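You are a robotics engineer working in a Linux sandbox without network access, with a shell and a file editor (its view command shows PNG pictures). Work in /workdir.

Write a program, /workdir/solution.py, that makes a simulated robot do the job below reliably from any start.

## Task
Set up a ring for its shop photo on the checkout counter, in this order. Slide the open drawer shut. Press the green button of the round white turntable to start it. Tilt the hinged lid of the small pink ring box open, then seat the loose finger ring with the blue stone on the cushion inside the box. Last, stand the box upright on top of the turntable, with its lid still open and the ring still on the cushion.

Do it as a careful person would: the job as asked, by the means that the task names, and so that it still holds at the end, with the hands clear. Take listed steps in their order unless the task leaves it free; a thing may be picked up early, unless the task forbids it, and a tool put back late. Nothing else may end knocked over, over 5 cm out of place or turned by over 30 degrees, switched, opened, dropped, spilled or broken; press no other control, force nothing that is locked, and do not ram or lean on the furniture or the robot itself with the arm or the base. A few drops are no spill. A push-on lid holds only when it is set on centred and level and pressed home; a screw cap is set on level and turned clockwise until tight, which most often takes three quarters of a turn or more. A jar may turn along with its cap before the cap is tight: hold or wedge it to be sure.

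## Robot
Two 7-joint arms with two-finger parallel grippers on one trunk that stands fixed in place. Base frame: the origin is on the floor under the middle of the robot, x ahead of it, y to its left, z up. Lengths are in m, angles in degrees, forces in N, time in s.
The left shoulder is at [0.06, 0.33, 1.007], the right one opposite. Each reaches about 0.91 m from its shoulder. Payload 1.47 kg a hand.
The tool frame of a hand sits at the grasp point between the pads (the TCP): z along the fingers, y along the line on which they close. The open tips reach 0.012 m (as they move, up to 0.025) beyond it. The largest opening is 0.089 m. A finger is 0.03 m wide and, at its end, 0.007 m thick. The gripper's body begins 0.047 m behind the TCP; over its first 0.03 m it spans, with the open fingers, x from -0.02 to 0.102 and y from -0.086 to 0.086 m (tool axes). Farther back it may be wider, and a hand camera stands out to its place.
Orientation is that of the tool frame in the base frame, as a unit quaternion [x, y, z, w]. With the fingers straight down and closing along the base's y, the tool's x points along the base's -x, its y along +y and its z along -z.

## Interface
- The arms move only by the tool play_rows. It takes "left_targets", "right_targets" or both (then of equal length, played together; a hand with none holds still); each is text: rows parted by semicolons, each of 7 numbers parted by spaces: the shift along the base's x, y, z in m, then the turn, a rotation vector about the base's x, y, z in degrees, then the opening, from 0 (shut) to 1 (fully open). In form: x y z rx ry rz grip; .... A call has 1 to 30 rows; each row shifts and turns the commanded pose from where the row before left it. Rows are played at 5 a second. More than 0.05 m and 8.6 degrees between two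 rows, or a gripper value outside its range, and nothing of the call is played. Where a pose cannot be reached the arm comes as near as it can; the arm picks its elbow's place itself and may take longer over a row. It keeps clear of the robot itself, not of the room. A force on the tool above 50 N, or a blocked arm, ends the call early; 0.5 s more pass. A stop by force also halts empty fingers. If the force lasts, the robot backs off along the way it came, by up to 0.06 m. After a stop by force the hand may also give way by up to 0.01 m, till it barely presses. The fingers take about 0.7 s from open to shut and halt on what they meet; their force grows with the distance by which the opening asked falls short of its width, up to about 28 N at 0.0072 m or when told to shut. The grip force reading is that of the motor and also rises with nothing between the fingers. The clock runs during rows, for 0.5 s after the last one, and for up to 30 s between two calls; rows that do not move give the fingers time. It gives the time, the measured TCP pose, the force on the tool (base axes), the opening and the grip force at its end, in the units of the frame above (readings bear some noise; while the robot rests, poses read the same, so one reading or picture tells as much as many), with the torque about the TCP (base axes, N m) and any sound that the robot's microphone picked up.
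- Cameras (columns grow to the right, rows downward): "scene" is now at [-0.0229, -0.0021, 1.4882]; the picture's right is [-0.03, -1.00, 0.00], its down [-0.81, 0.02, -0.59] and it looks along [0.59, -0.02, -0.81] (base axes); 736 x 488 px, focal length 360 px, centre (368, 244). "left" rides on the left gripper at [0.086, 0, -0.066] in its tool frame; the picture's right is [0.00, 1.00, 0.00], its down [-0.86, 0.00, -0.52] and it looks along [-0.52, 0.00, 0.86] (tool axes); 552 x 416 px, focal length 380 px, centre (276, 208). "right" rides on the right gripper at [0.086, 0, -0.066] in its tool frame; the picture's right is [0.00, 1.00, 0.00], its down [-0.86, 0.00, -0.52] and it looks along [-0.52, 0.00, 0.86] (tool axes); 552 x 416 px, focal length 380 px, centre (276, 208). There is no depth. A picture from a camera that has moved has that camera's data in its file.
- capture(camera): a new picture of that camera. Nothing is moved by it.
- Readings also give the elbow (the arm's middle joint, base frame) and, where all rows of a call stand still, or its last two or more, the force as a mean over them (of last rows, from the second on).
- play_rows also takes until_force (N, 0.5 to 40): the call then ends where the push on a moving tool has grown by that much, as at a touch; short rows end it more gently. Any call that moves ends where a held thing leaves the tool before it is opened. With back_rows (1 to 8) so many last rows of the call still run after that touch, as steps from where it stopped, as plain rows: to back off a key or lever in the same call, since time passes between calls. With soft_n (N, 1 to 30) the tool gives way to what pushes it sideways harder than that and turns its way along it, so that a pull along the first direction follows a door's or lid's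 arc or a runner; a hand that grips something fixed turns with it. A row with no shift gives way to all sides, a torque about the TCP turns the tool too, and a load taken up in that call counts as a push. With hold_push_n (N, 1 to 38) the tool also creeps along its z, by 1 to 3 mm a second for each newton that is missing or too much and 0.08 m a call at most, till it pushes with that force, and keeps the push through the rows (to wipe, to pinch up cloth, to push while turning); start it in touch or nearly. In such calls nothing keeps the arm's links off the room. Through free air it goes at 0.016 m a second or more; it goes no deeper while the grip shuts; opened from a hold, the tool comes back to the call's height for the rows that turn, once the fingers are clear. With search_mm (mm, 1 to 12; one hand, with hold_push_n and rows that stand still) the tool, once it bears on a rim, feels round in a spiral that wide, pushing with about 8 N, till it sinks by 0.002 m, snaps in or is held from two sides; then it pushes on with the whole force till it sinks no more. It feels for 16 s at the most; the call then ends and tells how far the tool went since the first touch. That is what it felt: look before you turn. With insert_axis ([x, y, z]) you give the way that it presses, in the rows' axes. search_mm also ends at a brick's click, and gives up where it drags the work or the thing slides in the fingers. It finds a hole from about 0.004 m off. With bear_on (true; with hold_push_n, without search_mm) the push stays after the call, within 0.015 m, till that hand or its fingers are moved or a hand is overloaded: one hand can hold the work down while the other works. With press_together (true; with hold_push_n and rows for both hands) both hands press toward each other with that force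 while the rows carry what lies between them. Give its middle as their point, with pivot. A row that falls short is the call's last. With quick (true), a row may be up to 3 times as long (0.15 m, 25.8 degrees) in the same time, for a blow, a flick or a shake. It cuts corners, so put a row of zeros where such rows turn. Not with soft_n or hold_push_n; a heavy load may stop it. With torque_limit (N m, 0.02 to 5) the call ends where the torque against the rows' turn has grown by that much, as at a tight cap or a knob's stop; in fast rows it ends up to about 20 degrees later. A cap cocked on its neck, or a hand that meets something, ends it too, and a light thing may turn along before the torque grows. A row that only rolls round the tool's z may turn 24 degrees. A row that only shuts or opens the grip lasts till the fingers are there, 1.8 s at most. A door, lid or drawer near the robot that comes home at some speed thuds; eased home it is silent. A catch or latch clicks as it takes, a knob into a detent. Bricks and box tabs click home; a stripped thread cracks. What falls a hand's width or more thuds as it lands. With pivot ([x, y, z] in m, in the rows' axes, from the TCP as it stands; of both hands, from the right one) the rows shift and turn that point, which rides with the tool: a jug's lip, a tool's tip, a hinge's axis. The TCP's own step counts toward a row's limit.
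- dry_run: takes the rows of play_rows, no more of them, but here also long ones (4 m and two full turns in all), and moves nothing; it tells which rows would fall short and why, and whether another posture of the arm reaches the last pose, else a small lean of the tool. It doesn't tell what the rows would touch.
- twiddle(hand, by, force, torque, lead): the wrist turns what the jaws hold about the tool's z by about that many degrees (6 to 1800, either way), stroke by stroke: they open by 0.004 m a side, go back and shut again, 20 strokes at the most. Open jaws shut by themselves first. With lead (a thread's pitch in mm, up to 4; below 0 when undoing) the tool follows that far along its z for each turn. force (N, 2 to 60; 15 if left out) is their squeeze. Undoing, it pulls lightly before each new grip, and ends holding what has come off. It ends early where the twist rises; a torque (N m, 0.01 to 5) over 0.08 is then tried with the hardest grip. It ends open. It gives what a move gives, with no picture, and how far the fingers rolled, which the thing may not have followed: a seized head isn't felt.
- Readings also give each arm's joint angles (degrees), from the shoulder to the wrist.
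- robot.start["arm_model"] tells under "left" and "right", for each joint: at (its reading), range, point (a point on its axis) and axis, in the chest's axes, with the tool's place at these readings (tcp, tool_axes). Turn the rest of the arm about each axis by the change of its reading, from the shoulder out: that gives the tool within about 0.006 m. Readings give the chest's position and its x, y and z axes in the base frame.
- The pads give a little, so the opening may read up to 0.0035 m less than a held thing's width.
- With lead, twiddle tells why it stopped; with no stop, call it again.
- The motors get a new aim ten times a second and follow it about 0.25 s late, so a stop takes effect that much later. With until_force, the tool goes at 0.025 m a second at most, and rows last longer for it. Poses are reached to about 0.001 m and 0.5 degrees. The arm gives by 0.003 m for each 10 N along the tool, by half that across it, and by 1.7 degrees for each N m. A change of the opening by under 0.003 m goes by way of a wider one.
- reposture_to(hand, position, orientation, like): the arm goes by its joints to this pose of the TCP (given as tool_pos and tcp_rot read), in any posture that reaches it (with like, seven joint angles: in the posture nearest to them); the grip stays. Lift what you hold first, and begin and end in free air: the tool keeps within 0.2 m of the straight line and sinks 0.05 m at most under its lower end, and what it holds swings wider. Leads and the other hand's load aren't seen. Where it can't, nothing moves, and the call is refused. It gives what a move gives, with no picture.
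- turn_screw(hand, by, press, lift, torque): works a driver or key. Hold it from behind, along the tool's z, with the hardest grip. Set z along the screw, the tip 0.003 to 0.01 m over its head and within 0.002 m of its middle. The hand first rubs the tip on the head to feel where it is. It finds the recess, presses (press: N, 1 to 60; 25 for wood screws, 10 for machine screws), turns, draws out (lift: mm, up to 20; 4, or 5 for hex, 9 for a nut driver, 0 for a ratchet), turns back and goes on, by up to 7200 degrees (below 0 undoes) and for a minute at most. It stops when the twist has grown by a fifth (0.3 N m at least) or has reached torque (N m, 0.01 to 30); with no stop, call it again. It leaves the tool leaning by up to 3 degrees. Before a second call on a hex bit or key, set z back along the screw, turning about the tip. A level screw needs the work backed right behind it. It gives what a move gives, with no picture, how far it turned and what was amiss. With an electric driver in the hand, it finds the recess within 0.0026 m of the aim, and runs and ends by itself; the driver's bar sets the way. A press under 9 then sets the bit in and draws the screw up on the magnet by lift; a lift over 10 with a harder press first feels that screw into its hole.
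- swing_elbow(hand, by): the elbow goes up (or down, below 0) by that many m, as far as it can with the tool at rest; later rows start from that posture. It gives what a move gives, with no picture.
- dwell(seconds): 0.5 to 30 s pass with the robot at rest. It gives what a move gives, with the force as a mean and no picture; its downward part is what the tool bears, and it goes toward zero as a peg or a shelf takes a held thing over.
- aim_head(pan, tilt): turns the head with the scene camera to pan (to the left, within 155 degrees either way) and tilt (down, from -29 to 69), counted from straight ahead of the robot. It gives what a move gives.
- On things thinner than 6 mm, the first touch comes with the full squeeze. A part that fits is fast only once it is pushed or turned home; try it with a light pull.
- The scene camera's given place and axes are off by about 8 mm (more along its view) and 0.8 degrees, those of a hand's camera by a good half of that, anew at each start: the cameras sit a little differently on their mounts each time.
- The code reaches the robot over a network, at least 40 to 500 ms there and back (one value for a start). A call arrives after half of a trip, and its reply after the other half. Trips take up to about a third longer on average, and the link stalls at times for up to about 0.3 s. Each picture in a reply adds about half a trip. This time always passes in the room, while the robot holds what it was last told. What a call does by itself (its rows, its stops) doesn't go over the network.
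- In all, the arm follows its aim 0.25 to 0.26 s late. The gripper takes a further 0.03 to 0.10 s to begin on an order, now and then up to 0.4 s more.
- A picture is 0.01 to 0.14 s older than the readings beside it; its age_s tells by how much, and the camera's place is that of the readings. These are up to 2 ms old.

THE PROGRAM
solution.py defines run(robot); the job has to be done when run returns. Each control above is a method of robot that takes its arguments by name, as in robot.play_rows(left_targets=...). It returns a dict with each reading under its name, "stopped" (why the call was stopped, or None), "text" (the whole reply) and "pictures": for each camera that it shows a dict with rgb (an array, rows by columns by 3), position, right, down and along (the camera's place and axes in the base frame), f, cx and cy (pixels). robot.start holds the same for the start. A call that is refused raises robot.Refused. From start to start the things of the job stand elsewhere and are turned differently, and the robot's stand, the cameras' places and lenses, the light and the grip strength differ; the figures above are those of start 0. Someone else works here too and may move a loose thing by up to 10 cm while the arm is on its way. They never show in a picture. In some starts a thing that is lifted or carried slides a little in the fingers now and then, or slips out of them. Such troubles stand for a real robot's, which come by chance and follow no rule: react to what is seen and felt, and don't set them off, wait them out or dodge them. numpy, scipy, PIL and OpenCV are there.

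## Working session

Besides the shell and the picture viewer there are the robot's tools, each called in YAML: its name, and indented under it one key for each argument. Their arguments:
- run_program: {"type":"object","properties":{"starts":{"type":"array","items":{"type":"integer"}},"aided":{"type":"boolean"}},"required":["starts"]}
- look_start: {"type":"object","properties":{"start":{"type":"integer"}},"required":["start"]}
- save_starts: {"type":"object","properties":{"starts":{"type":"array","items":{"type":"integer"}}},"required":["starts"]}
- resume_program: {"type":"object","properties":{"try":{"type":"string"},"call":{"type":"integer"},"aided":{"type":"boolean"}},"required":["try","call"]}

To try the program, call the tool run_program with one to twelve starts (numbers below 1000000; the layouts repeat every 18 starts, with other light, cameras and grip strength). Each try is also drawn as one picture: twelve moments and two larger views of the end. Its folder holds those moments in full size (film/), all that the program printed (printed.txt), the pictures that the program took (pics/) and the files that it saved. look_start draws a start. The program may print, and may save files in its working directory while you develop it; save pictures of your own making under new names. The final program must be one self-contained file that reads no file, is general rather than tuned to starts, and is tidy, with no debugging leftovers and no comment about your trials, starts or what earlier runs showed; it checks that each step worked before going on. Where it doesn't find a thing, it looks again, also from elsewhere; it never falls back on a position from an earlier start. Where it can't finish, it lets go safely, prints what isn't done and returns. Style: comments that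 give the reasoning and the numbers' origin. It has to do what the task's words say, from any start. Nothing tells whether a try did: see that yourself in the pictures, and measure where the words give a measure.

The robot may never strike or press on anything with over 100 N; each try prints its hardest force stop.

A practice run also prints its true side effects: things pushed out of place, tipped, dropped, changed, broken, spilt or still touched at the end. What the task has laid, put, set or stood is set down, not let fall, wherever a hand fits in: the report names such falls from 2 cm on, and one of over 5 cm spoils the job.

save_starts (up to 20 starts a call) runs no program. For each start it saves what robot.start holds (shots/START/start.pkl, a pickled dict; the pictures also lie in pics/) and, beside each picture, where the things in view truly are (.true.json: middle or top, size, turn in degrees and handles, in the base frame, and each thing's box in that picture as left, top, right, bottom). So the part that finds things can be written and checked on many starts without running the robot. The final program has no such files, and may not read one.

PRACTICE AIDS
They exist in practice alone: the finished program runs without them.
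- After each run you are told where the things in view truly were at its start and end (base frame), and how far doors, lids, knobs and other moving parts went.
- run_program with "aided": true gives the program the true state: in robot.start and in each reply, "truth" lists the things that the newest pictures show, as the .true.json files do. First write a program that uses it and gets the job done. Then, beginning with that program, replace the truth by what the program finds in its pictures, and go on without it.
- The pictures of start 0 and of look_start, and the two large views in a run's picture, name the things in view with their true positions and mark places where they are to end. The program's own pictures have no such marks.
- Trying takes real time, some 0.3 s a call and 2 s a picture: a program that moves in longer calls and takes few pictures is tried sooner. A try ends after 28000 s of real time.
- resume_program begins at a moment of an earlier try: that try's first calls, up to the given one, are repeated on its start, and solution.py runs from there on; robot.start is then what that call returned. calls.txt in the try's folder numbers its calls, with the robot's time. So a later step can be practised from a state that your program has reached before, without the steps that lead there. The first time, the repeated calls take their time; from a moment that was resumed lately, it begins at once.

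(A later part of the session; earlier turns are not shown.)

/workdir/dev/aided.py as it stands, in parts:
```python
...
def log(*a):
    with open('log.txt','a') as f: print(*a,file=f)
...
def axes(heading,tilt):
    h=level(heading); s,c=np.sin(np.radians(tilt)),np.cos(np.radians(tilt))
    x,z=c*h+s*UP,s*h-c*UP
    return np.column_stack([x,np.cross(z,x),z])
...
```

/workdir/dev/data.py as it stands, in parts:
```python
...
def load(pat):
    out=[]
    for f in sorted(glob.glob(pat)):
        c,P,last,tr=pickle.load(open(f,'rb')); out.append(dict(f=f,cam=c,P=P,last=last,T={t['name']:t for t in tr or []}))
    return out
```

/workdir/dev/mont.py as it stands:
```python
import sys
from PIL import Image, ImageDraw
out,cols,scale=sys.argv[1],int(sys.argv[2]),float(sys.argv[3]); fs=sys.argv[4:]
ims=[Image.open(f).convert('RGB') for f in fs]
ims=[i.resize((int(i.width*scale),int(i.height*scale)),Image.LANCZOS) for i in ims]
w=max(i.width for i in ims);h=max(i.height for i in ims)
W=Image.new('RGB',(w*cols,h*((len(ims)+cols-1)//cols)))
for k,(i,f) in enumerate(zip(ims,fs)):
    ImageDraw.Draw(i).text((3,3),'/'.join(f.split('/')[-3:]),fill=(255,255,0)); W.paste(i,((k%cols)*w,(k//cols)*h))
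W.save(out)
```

View /workdir/pics/m.png

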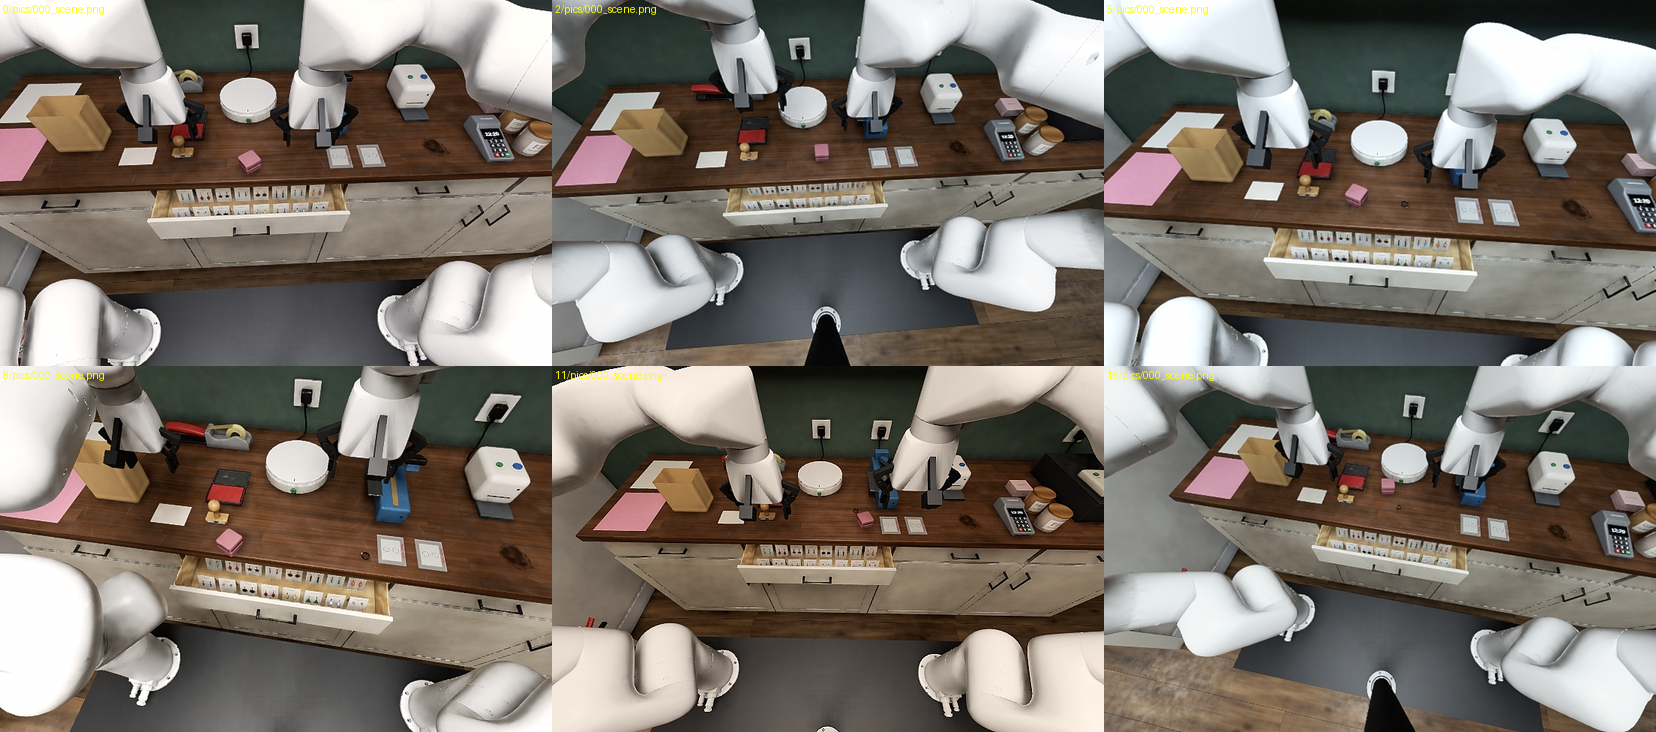

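```bash
cd /workdir && python3 dev/mont.py pics/m.png 3 0.85 runs/{007_start1,008_start11,008_start6}/v01_survey.png runs/{007_start1,008_start11,008_start6}/v02_shut.png && python3 dev/mont.py pics/m2.png 4 0.85 runs/{008_start11,008_start6,008_start16}/v0[3-6]*.png
```

```text
Traceback (most recent call last):
  File "/workdir/dev/mont.py", line 4, in <module>
    ims=[Image.open(f).convert('RGB') for f in fs]
         ~~~~~~~~~~^^^
FileNotFoundError: [Errno 2] No such file or directory: 'runs/007_start1/v02_shut.png'
```

View /workdir/pics/m.png

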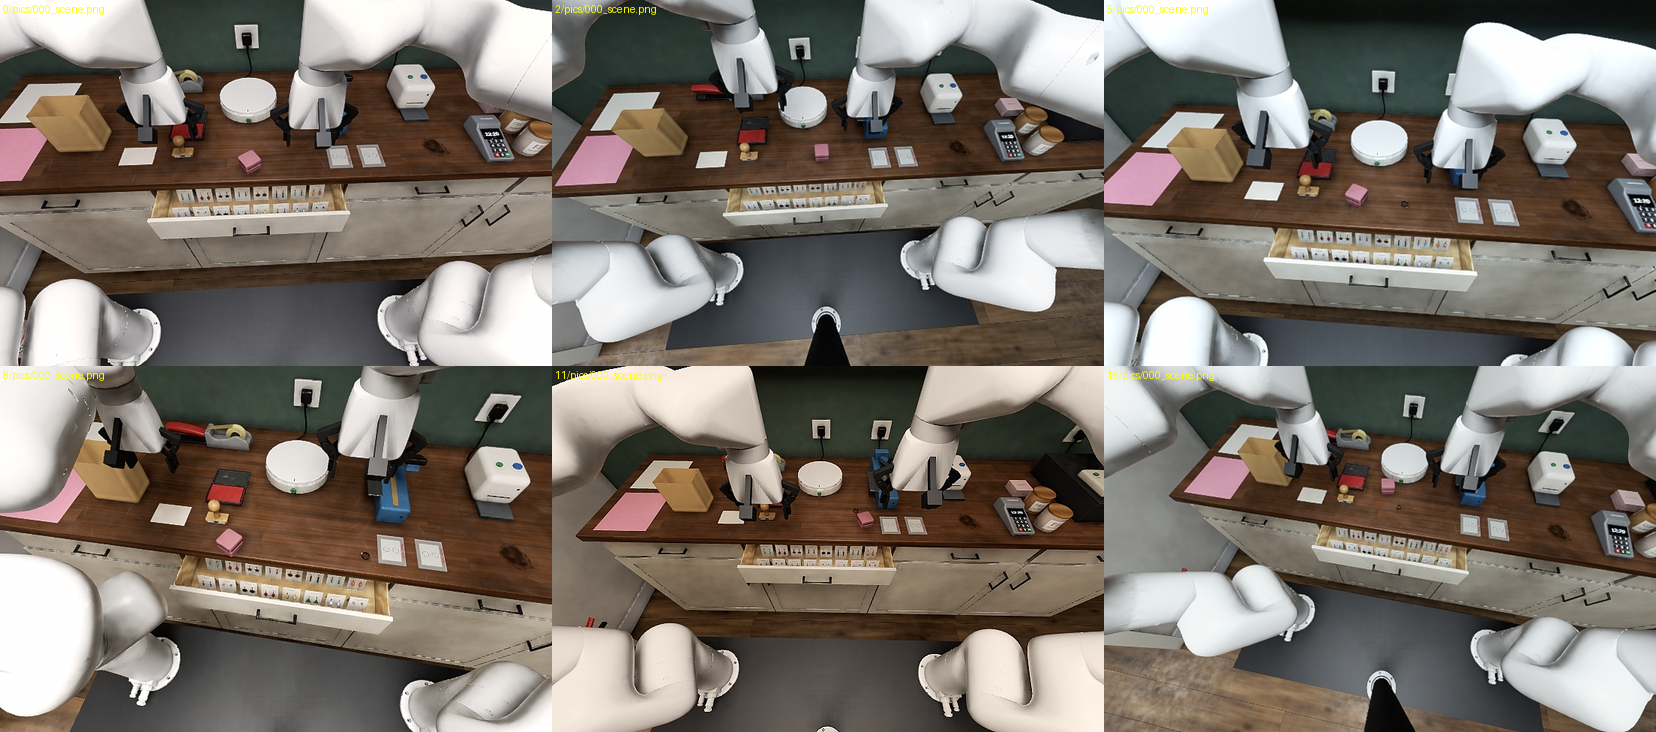

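View /workdir/pics/m2.png

```text
The path /workdir/pics/m2.png does not exist. Please provide a valid path.
```

```bash
cd /workdir && python3 dev/mont.py pics/m.png 3 0.85 runs/008_start{16,11,6}/v01_survey.png runs/008_start{16,11,6}/v02_shut.png && python3 dev/mont.py pics/m2.png 4 0.85 runs/{008_start11,008_start6,008_start16}/v0[3-6]*.png
```

```text
(no output)
```

View /workdir/pics/m.png

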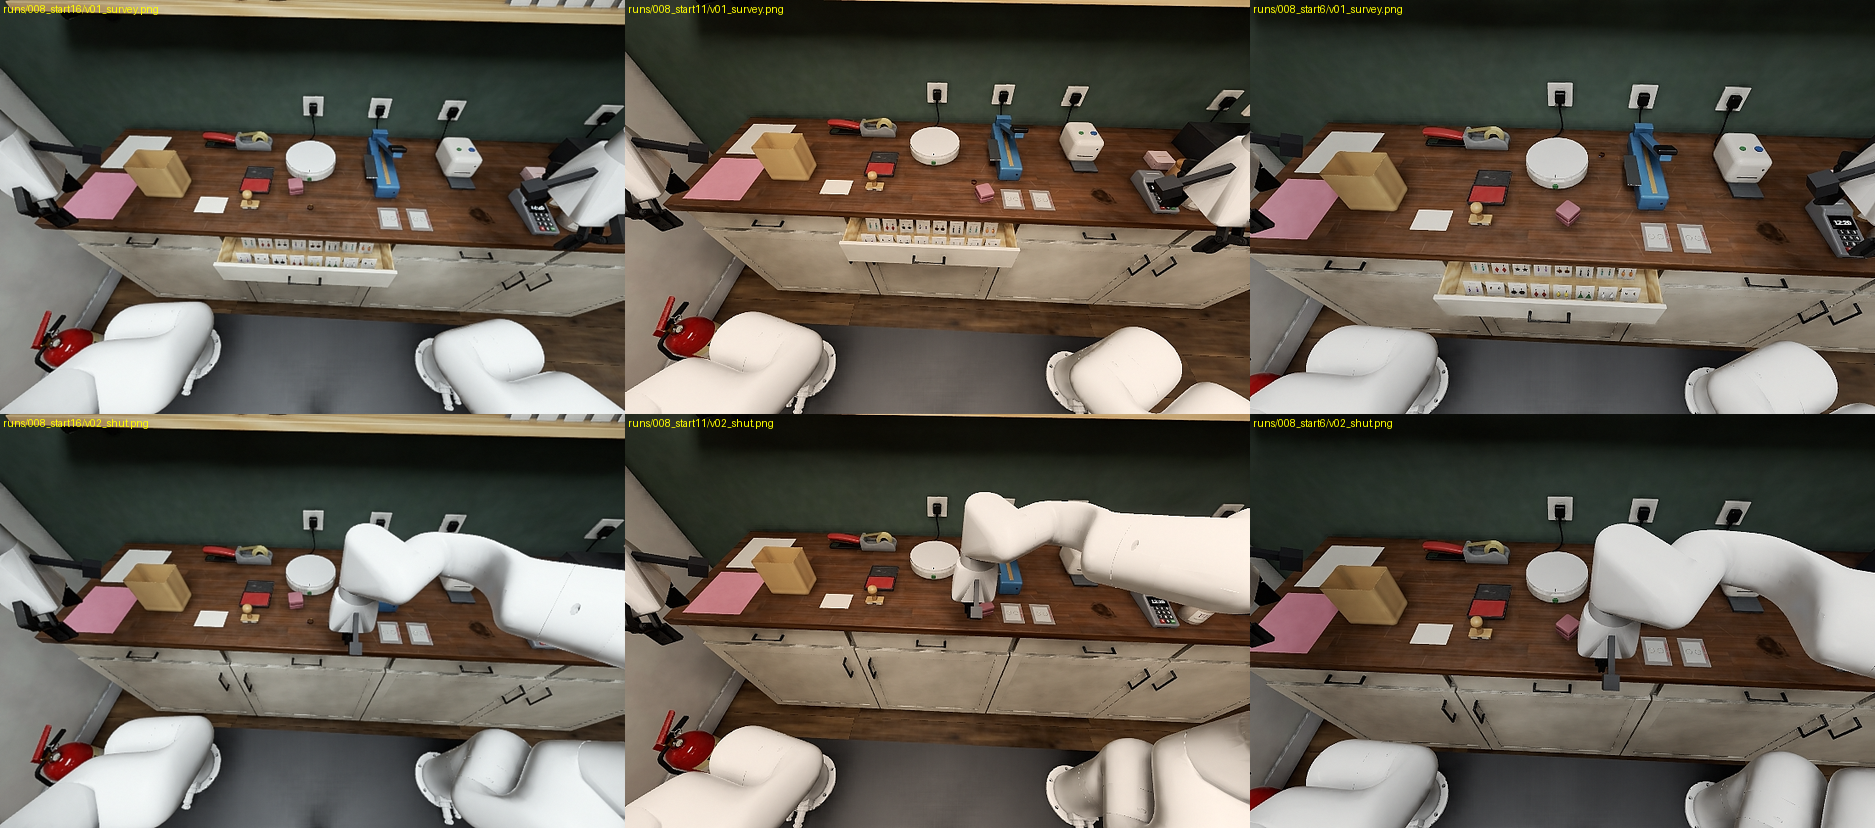

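View /workdir/pics/m2.png

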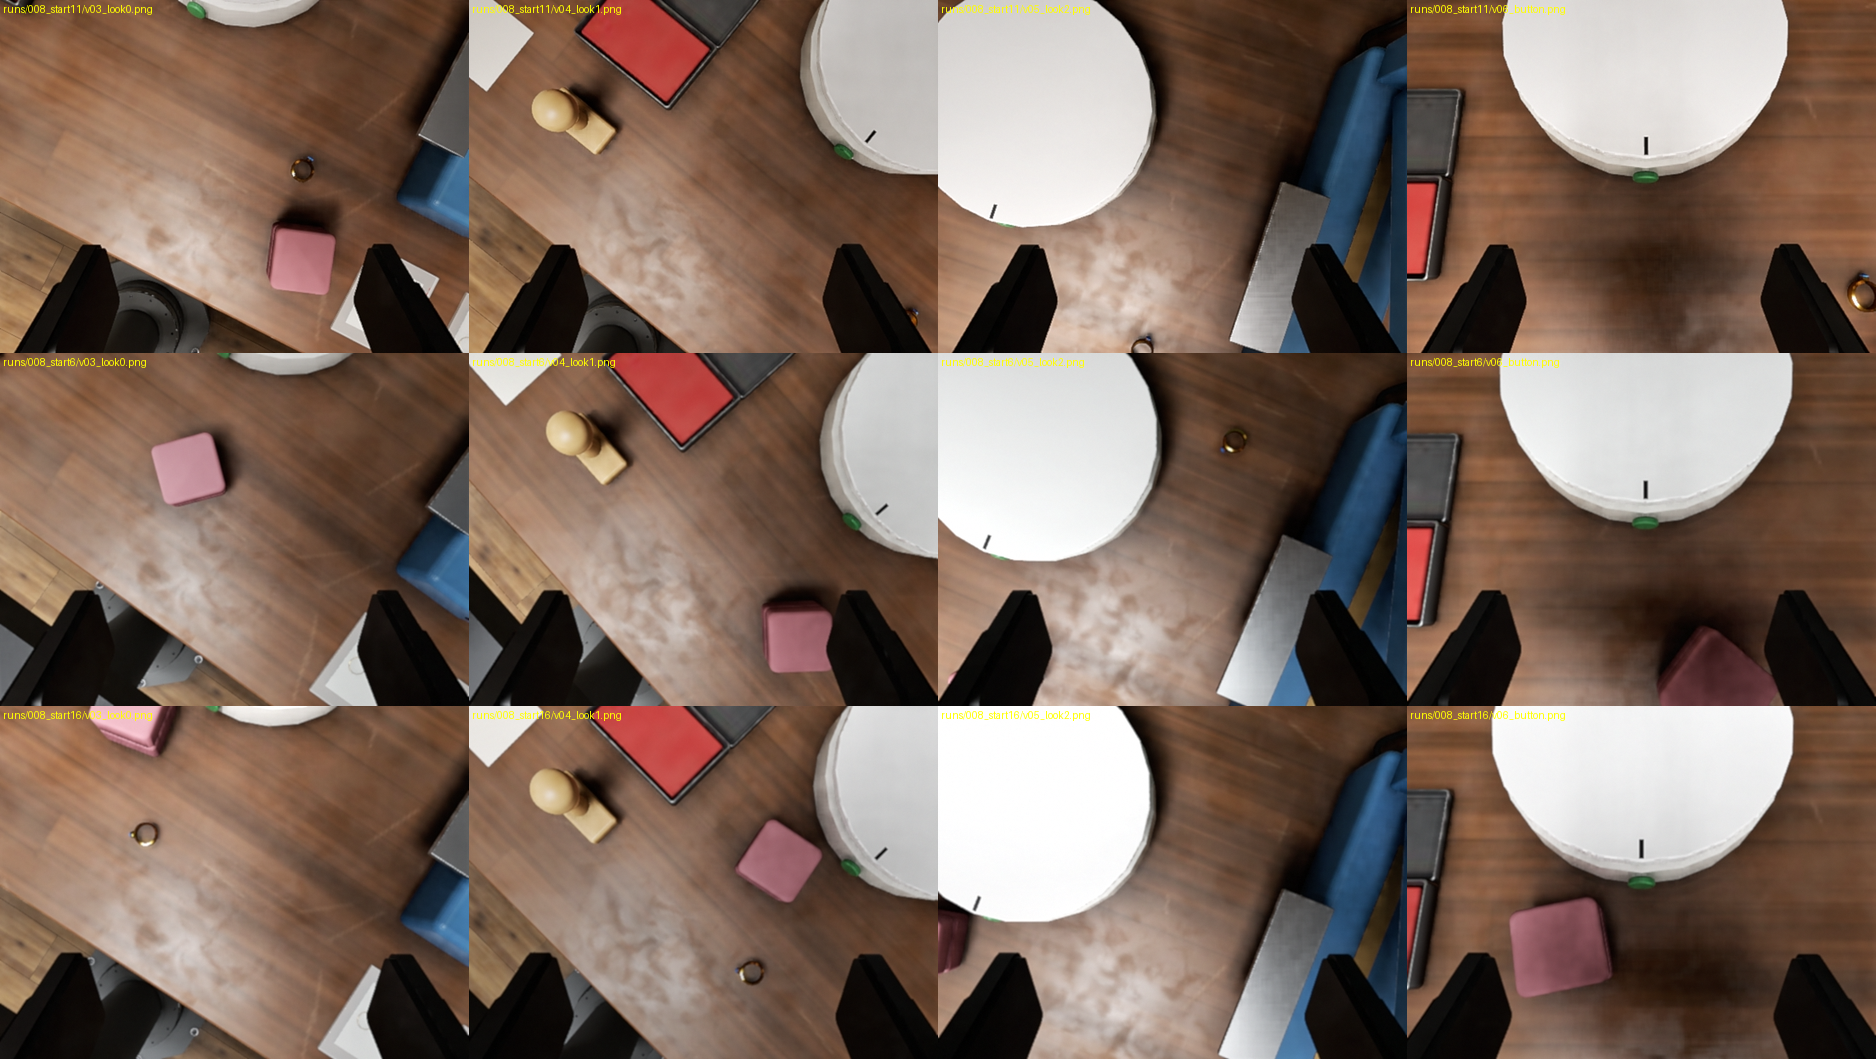

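```bash
cd /workdir && python3 dev/mont.py pics/m.png 6 0.58 runs/008_start6/v0[7-9]*.png runs/008_start6/v[12]?_*.png
```

```text
(no output)
```

View /workdir/pics/m.png

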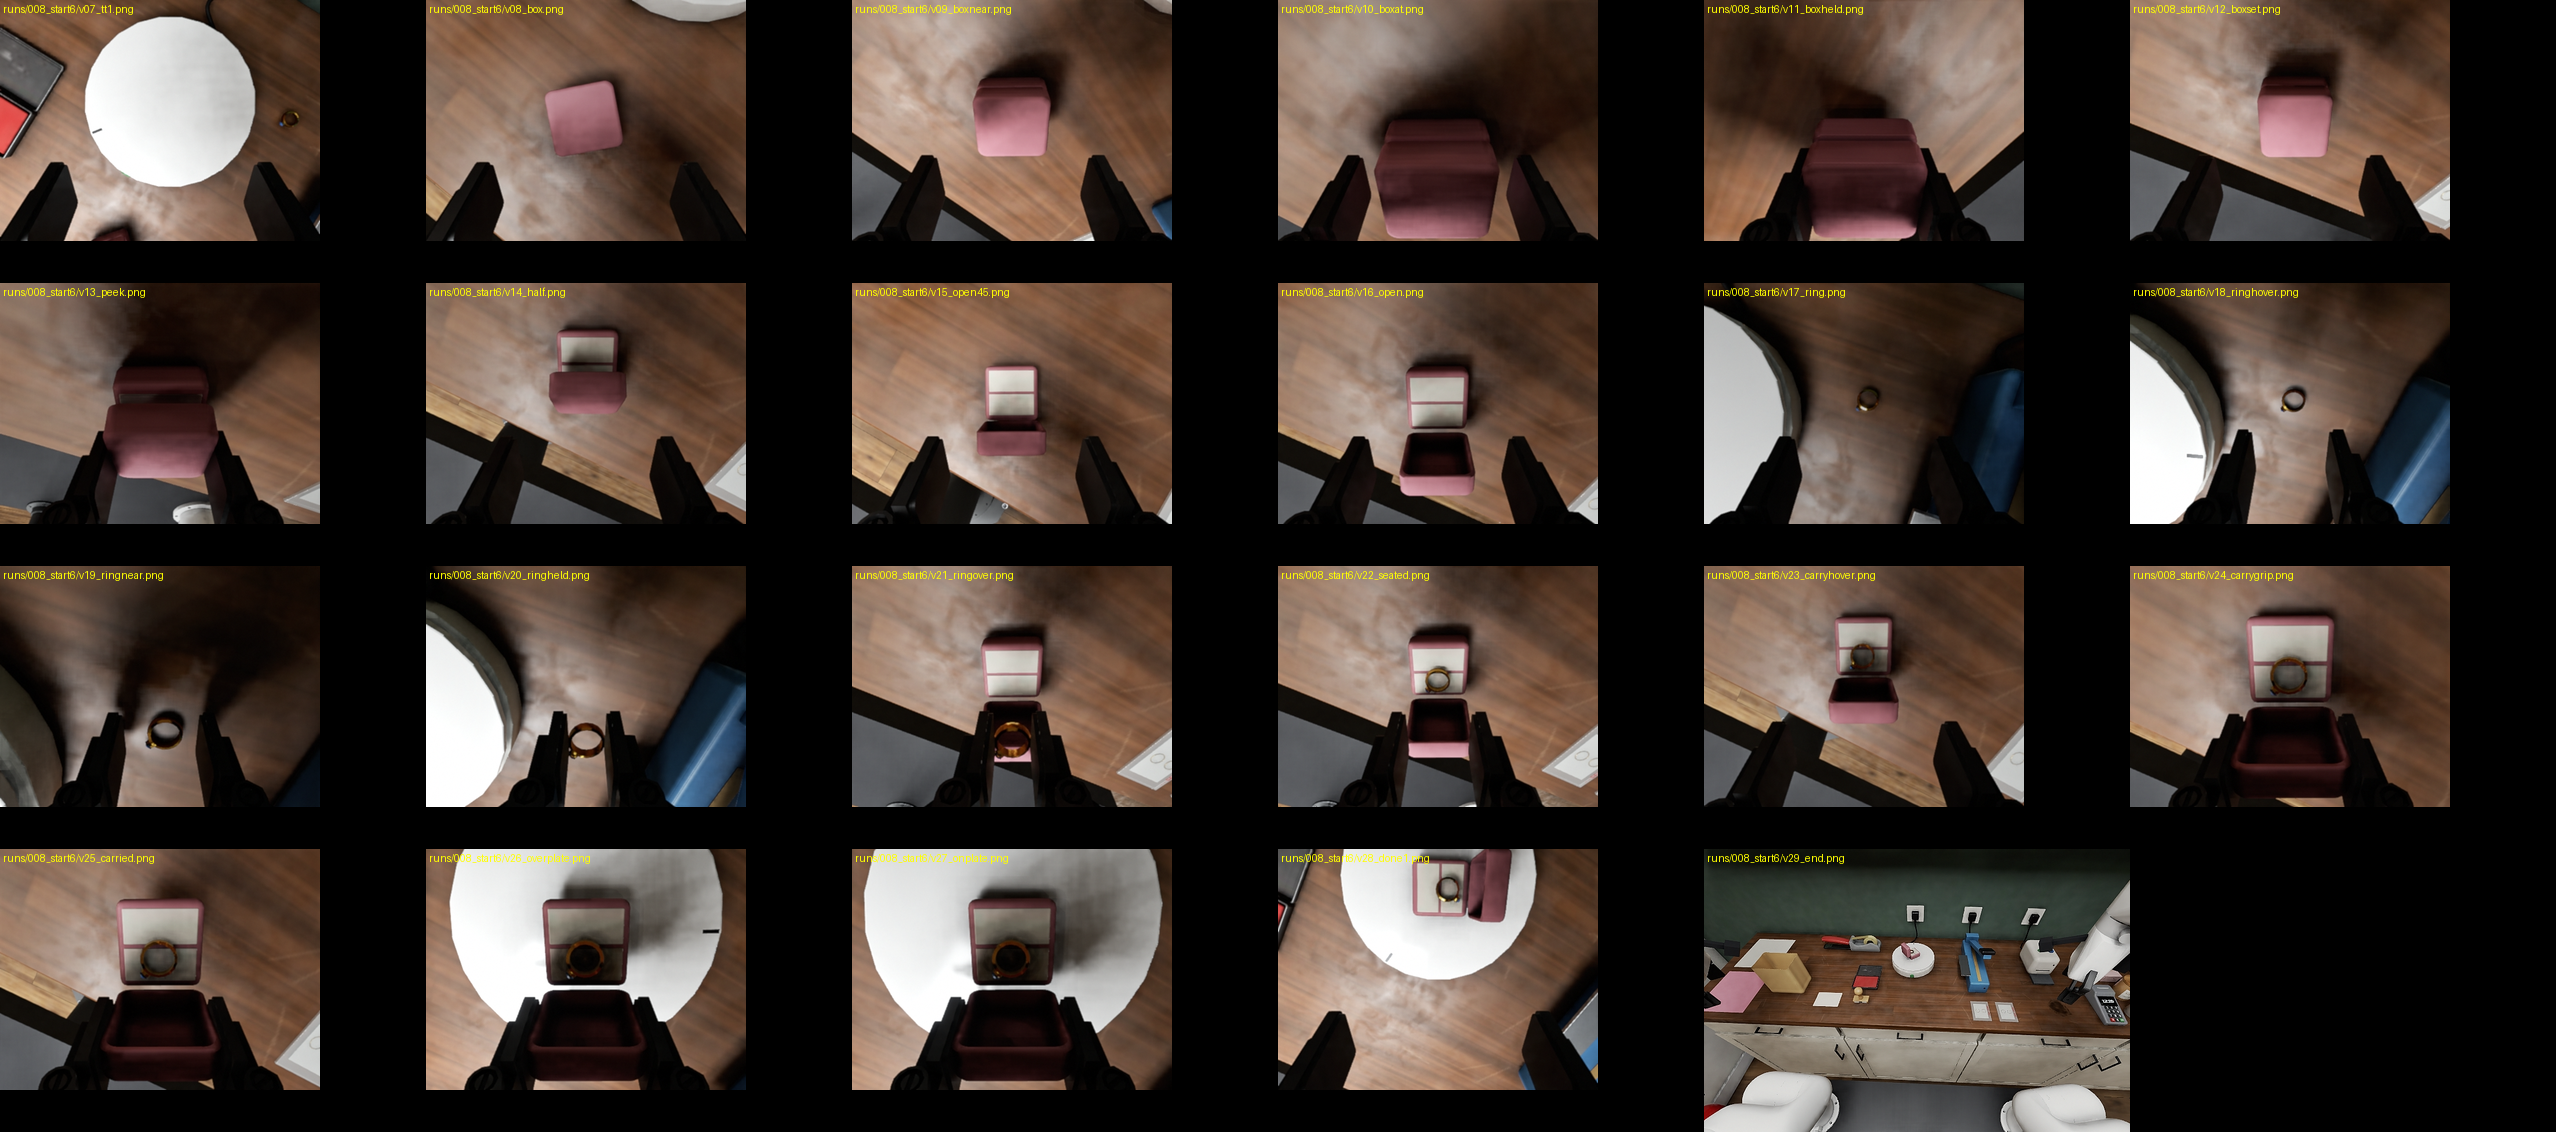

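save_starts:
  starts: [18,19,20,21,22,23,24,25,26,27,28,29,30,31,32,33,34,35]

```text
shots/18: start.pkl, pics/000_scene.true.json, pics/000_right.true.json, pics/000_left.true.json
shots/19: start.pkl, pics/000_scene.true.json, pics/000_right.true.json, pics/000_left.true.json
shots/20: start.pkl, pics/000_scene.true.json, pics/000_right.true.json, pics/000_left.true.json
shots/21: start.pkl, pics/000_scene.true.json, pics/000_right.true.json, pics/000_left.true.json
shots/22: start.pkl, pics/000_scene.true.json, pics/000_right.true.json, pics/000_left.true.json
shots/23: start.pkl, pics/000_scene.true.json, pics/000_right.true.json, pics/000_left.true.json
shots/24: start.pkl, pics/000_scene.true.json, pics/000_right.true.json, pics/000_left.true.json
shots/25: start.pkl, pics/000_scene.true.json, pics/000_right.true.json, pics/000_left.true.json
shots/26: start.pkl, pics/000_scene.true.json, pics/000_right.true.json, pics/000_left.true.json
shots/27: start.pkl, pics/000_scene.true.json, pics/000_right.true.json, pics/000_left.true.json
shots/28: start.pkl, pics/000_scene.true.json, pics/000_right.true.json, pics/000_left.true.json
shots/29: start.pkl, pics/000_scene.true.json, pics/000_right.true.json, pics/000_left.true.json
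shots/30: start.pkl, pics/000_scene.true.json, pics/000_right.true.json, pics/000_left.true.json
shots/31: start.pkl, pics/000_scene.true.json, pics/000_right.true.json, pics/000_left.true.json
shots/32: start.pkl, pics/000_scene.true.json, pics/000_right.true.json, pics/000_left.true.json
shots/33: start.pkl, pics/000_scene.true.json, pics/000_right.true.json, pics/000_left.true.json
shots/34: start.pkl, pics/000_scene.true.json, pics/000_right.true.json, pics/000_left.true.json
shots/35: start.pkl, pics/000_scene.true.json, pics/000_right.true.json, pics/000_left.true.json
```

```bash
cd /workdir && cat > dev/lay.py <<'E'
import json,glob,numpy as np
for s in range(18):
    T={}
    for f in glob.glob(f'shots/{s}/pics/*.true.json'):
        for t in json.load(open(f))['things']: T[t['name']]=t
    tt=np.array(T['photo turntable']['top']); b=T['ring box']; r=T.get('blue solitaire ring')
    print(s,tt[:2],'box',(np.array(b['centre'])-tt)[:2].round(3),b['yaw']-90,'ring',r and (np.array(r['centre'])-tt)[:2].round(3),r and r['yaw'],T['earring cards drawer']['now'])
E
python3 dev/lay.py; cat runs/008_start6/log.txt | cut -c1-200 | head -30; tail -5 runs/008_start6/calls.txt | cut -c1-200
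```

```text
0 [0.77 0.05] box [-0.287 -0.005] -237.0 ring [-0.1   -0.176] -50.0 0.12
1 [0.67 0.1 ] box [-0.313  0.038] 13.0 ring [-0.063 -0.182] 94.0 0.12
2 [0.67 0.05] box [-0.238 -0.066] 1.0 ring [ 0.058 -0.147] -29.0 0.12
3 [0.72 0.05] box [-0.227 -0.171] 29.0 ring [-0.193  0.102] -51.0 0.12
4 [0.67 0.05] box [-0.293 -0.005] 24.0 ring [-0.257 -0.107] -139.0 0.12
5 [0.72 0.05] box [-0.245  0.05 ] -113.0 ring [-0.254 -0.094] -64.0 0.12
6 [0.67 0.05] box [-0.205 -0.041] -220.0 ring [ 0.07  -0.149] -120.0 0.12
7 [0.67 0.05] box [-0.218 -0.136] 79.0 ring [-0.297 -0.119] 81.0 0.12
8 [0.67 0.05] box [-0.314  0.141] -207.0 ring [-0.289 -0.211] 154.0 0.12
9 [0.67 0.  ] box [-0.293  0.152] -68.0 ring [-0.264  0.04 ] 174.0 0.12
10 [0.72 0.05] box [-0.246  0.002] 26.0 ring [-0.21  -0.196] 167.0 0.12
11 [0.82 0.05] box [-0.255 -0.181] -160.0 ring [-0.182 -0.153] 82.0 0.12
12 [0.77 0.1 ] box [-0.236 -0.153] 56.0 ring [-0.239 -0.042] 148.0 0.12
13 [0.72 0.05] box [-0.226  0.077] -237.0 ring [-0.112 -0.179] -84.0 0.12
14 [0.67 0.05] box [-0.269  0.046] -145.0 ring [-0.127 -0.139] -161.0 0.12
15 [0.77 0.1 ] box [-0.184 -0.134] 33.0 ring [-0.316 -0.146] 153.0 0.12
16 [0.72 0.05] box [-0.145  0.048] -78.0 ring [-0.228 -0.008] -146.0 0.12
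17 [0.77 0.  ] box [-0.244  0.1  ] -255.0 ring [-0.274 -0.155] 65.0 0.12
left 4.7 [0.2495 0.5013 1.1503] h-60 t0 err [-0.5  1.3  0.3] 0.0 F [-0.5, -0.4, -0.2] w 0.0888 [  2 -46 -23 120 -17 104 -78] 
right 8.6 [ 0.2508 -0.4194  1.1504] h90 t0 err [0.8 0.6 0.4] 0.2 F [0.7, -0.2, -0.3] w 0.089 [ 23 -55 -20 123 -17 109 -85] 
  # survey lid -0.0 box [0.465, 0.009, 0.871] -130.0 0 ring [0.74, -0.099, 0.863] -120.0 0 plate None drawer 0.12
right 14.5 [ 0.1917 -0.0628  0.9748] h180 t-10 err [0.9 0.2 0.9] 0.3 F [-0.9, 1.5, 0.2] w 0.0002 [  61  -39    8  150   -5   65 -110] 
right 17.6 [ 0.1913 -0.0623  0.8087] h180 t-10 err [ 0.5  0.7 -0.2] 0.3 F [0.2, -0.5, 0.2] w 0.0002 [  56  -18   12  166  -12   28 -101] 
right 22.3 [ 0.2815 -0.062   0.8064] h180 t-35 err [0.4 1.  1.5] 0.4 F [-1.1, -0.1, 0.0] w 0.0002 [ 28  -9  32 161 -73  26 -53] 
None
right 25.6 [ 0.3247 -0.0625  0.8056] h180 t-35 err [-56.4   0.5   0.7] 0.4 F [-2.4, -0.3, 1.3] w 0.0002 [ 23  -4  28 156 -81  25 -53] stopped in row 13 (right hand): the force on the tool changed by a
stopped in row 13 (right hand): the force on the tool changed by as much as was asked; the commanded pose now lies on the row's line, as far along as the tool got
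face [ 0.35128557 -0.06234016  0.79363414] handle [0.207 0.047 0.762] [-2.4, -0.3, 1.3]
right 27.4 [ 0.2769 -0.063   0.8059] h180 t-35 err [ 2.2 -0.5  0.3] 0.3 F [0.0, 0.1, 0.2] w 0.0002 [ 29 -10  32 161 -71  27 -54] 
right 30.1 [ 0.2735 -0.0611  1.021 ] h180 t0 err [-1.2  1.4  1. ] 0.4 F [0.3, 0.2, -0.2] w 0.0002 [  54  -26   -2  133   -1   73 -127] 
  # shut lid -0.0 box [0.465, 0.009, 0.871] -130.0 0 ring [0.74, -0.099, 0.863] -120.0 0 plate None drawer -0.0
right 36.4 [ 0.4183 -0.0732  1.0597] h36 t31 err [ 0.  -0.4  0.6] 0.5 F [-0.1, 0.5, -0.4] w 0.0888 [ 21 -30  13 141  13  38 -10] 
  # look0 lid -0.0 box [0.465, 0.009, 0.871] -130.0 0 ring [0.74, -0.099, 0.863] -120.0 0 plate -0.0 drawer -0.0
right 39.5 [0.4436 0.1015 1.0597] h48 t31 err [-0.4  0.6  0.6] 0.5 F [0.0, -0.6, 0.5] w 0.0888 [ 23  -2  25 116   3  35  -2] 
  # look1 lid -0.0 box [0.465, 0.009, 0.871] -130.0 0 ring [0.74, -0.099, 0.863] -120.0 0 plate -0.0 drawer -0.0
right 42.9 [ 0.6132 -0.0952  1.0587] h23 t31 err [-0.9  0.  -0.4] 0.5 F [-0.1, -0.2, 0.6] w 0.0888 [ 10   2  13 111   0  36   0] 
  # look2 lid -0.0 box [0.465, 0.009, 0.871] -130.0 0 ring [0.74, -0.099, 0.863] -120.0 0 plate -0.0 drawer -0.0
right 45.9 [0.4983 0.0511 0.9854] h0 t45 err [-0.   1.1 -0.1] 0.3 F [-0.2, 0.5, -0.1] w 0.0888 [ 26   6  24 119 -62  40  93] 
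  # button lid -0.0 box [0.465, 0.009, 0.871] -130.0 0 ring [0.74, -0.099, 0.863] -120.0 0 plate -0.0 drawer -0.0
right 48.2 [0.5268 0.0506 0.9772] h0 t25 err [ 1.   0.6 -0.1] 0.5 F [0.8, 0.7, -0.1] w 0.0003 [ 20  14  26 105 -32  48  63] 
right 50.5 [0.5262 0.0501 0.8986] h0 t25 err [0.4 0.1 1.3] 0.4 F [-0.6, 0.8, -0.9] w 0.0003 [ 22  20  22 110 -40  39  72] 
right 53.7 [0.5445 0.0514 0.8979] h0 t25 err [-6.3  1.4  0.6] 0.6 F [-0.9, 0.6, -0.2] w 0.0003 [ 22  23  22 107 -40  40  70] stopped in row 12 (right hand): the force on the tool changed by as much as
stopped in row 12 (right hand): the force on the tool changed by as much as was asked; the commanded pose now lies on the row's line, as far along as the tool got [0.56851236 0.05156747 0.88136584] [0
left_tool_pos: [0.2494, 0.5013, 1.1502]
left_tcp_rot: [0.866, -0.501, 0.0, 0.0]
left_wrist_force: [0.4, 0.7, 0.0]
left_wrist_torque: [0.0, -0.01, 0.05]
left_width: 0.0888
103 185.8 s capture
104 188.2 s play_rows
105 188.4 s capture
106 192.4 s play_rows
107 192.7 s capture
```

```bash
cd /workdir && cat > dev/view.py <<'E'
import numpy as np, cv2, glob, json, pickle
from scipy.ndimage import map_coordinates
class View:
    def __init__(self, picture):
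        self.axes = np.array([picture["right"], picture["down"], picture["along"]], float)
        self.position = np.array(picture["position"], float)
        self.focal = picture["f"]
        self.centre = np.array([picture["cx"], picture["cy"]]) - 0.5
        self.rgb=picture['rgb']
        logs = np.log(cv2.GaussianBlur(np.asarray(picture["rgb"], np.float32), (0, 0), 0.8) + 30)
        self.light = logs.mean(axis=2)
        self.red = logs[..., 0] - logs[..., 1]
        self.blue = logs[..., 2] - logs[..., 1]
        self.pink = self.blue + 0.75 * self.red
        self.pink -= np.median(self.pink)
    def project(self, points):
        local = (np.asarray(points) - self.position) @ self.axes.T
        return local[..., :2] / np.maximum(local[..., 2:], 1e-3) * self.focal + self.centre
    def sample(self, image, points, outside=0.0):
        uv = self.project(points)
        return map_coordinates(np.asarray(image, np.float32), [uv[..., 1], uv[..., 0]], order=1, cval=outside)
def grid(x0,x1,y0,y1,step,z):
    x,y=np.meshgrid(np.arange(x0,x1,step),np.arange(y0,y1,step),indexing='ij'); return np.stack([x,y,np.full_like(x,z)],-1)
def starts(cam,rng=range(36)):
    for s in rng:
        st=pickle.load(open(f'shots/{s}/start.pkl','rb')); T={}
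        for f in glob.glob(f'shots/{s}/pics/*.true.json'):
            for t in json.load(open(f))['things']: T[t['name']]=t
        yield s,st['pictures'][cam],T,st
E
cat > dev/t3.py <<'E'
import sys; sys.path.insert(0,'dev')
from view import *
rows=[]
for s,P,T,st in starts('scene',[0,2,8,11,20,25,29,33]):
    v=View(P); G=grid(0.1,0.6,-0.5,0.6,0.0025,0.82)[::-1,::-1]
    im=np.stack([v.sample(v.rgb[...,k],G) for k in range(3)],-1)
    pk=v.sample(v.pink,G); li=v.sample(v.light,G); rd=v.sample(v.red,G); bl=v.sample(v.blue,G)
    g=lambda x:np.repeat(np.clip(x,0,255)[...,None],3,2)
    rows.append(np.hstack([im,g(128+pk*600),g(128+rd*300),g(128+bl*300)]))
cv2.imwrite('pics/m.png',np.vstack(rows)[...,::-1].astype('u1'))
E
python3 dev/t3.py
```

```text
(no output)
```

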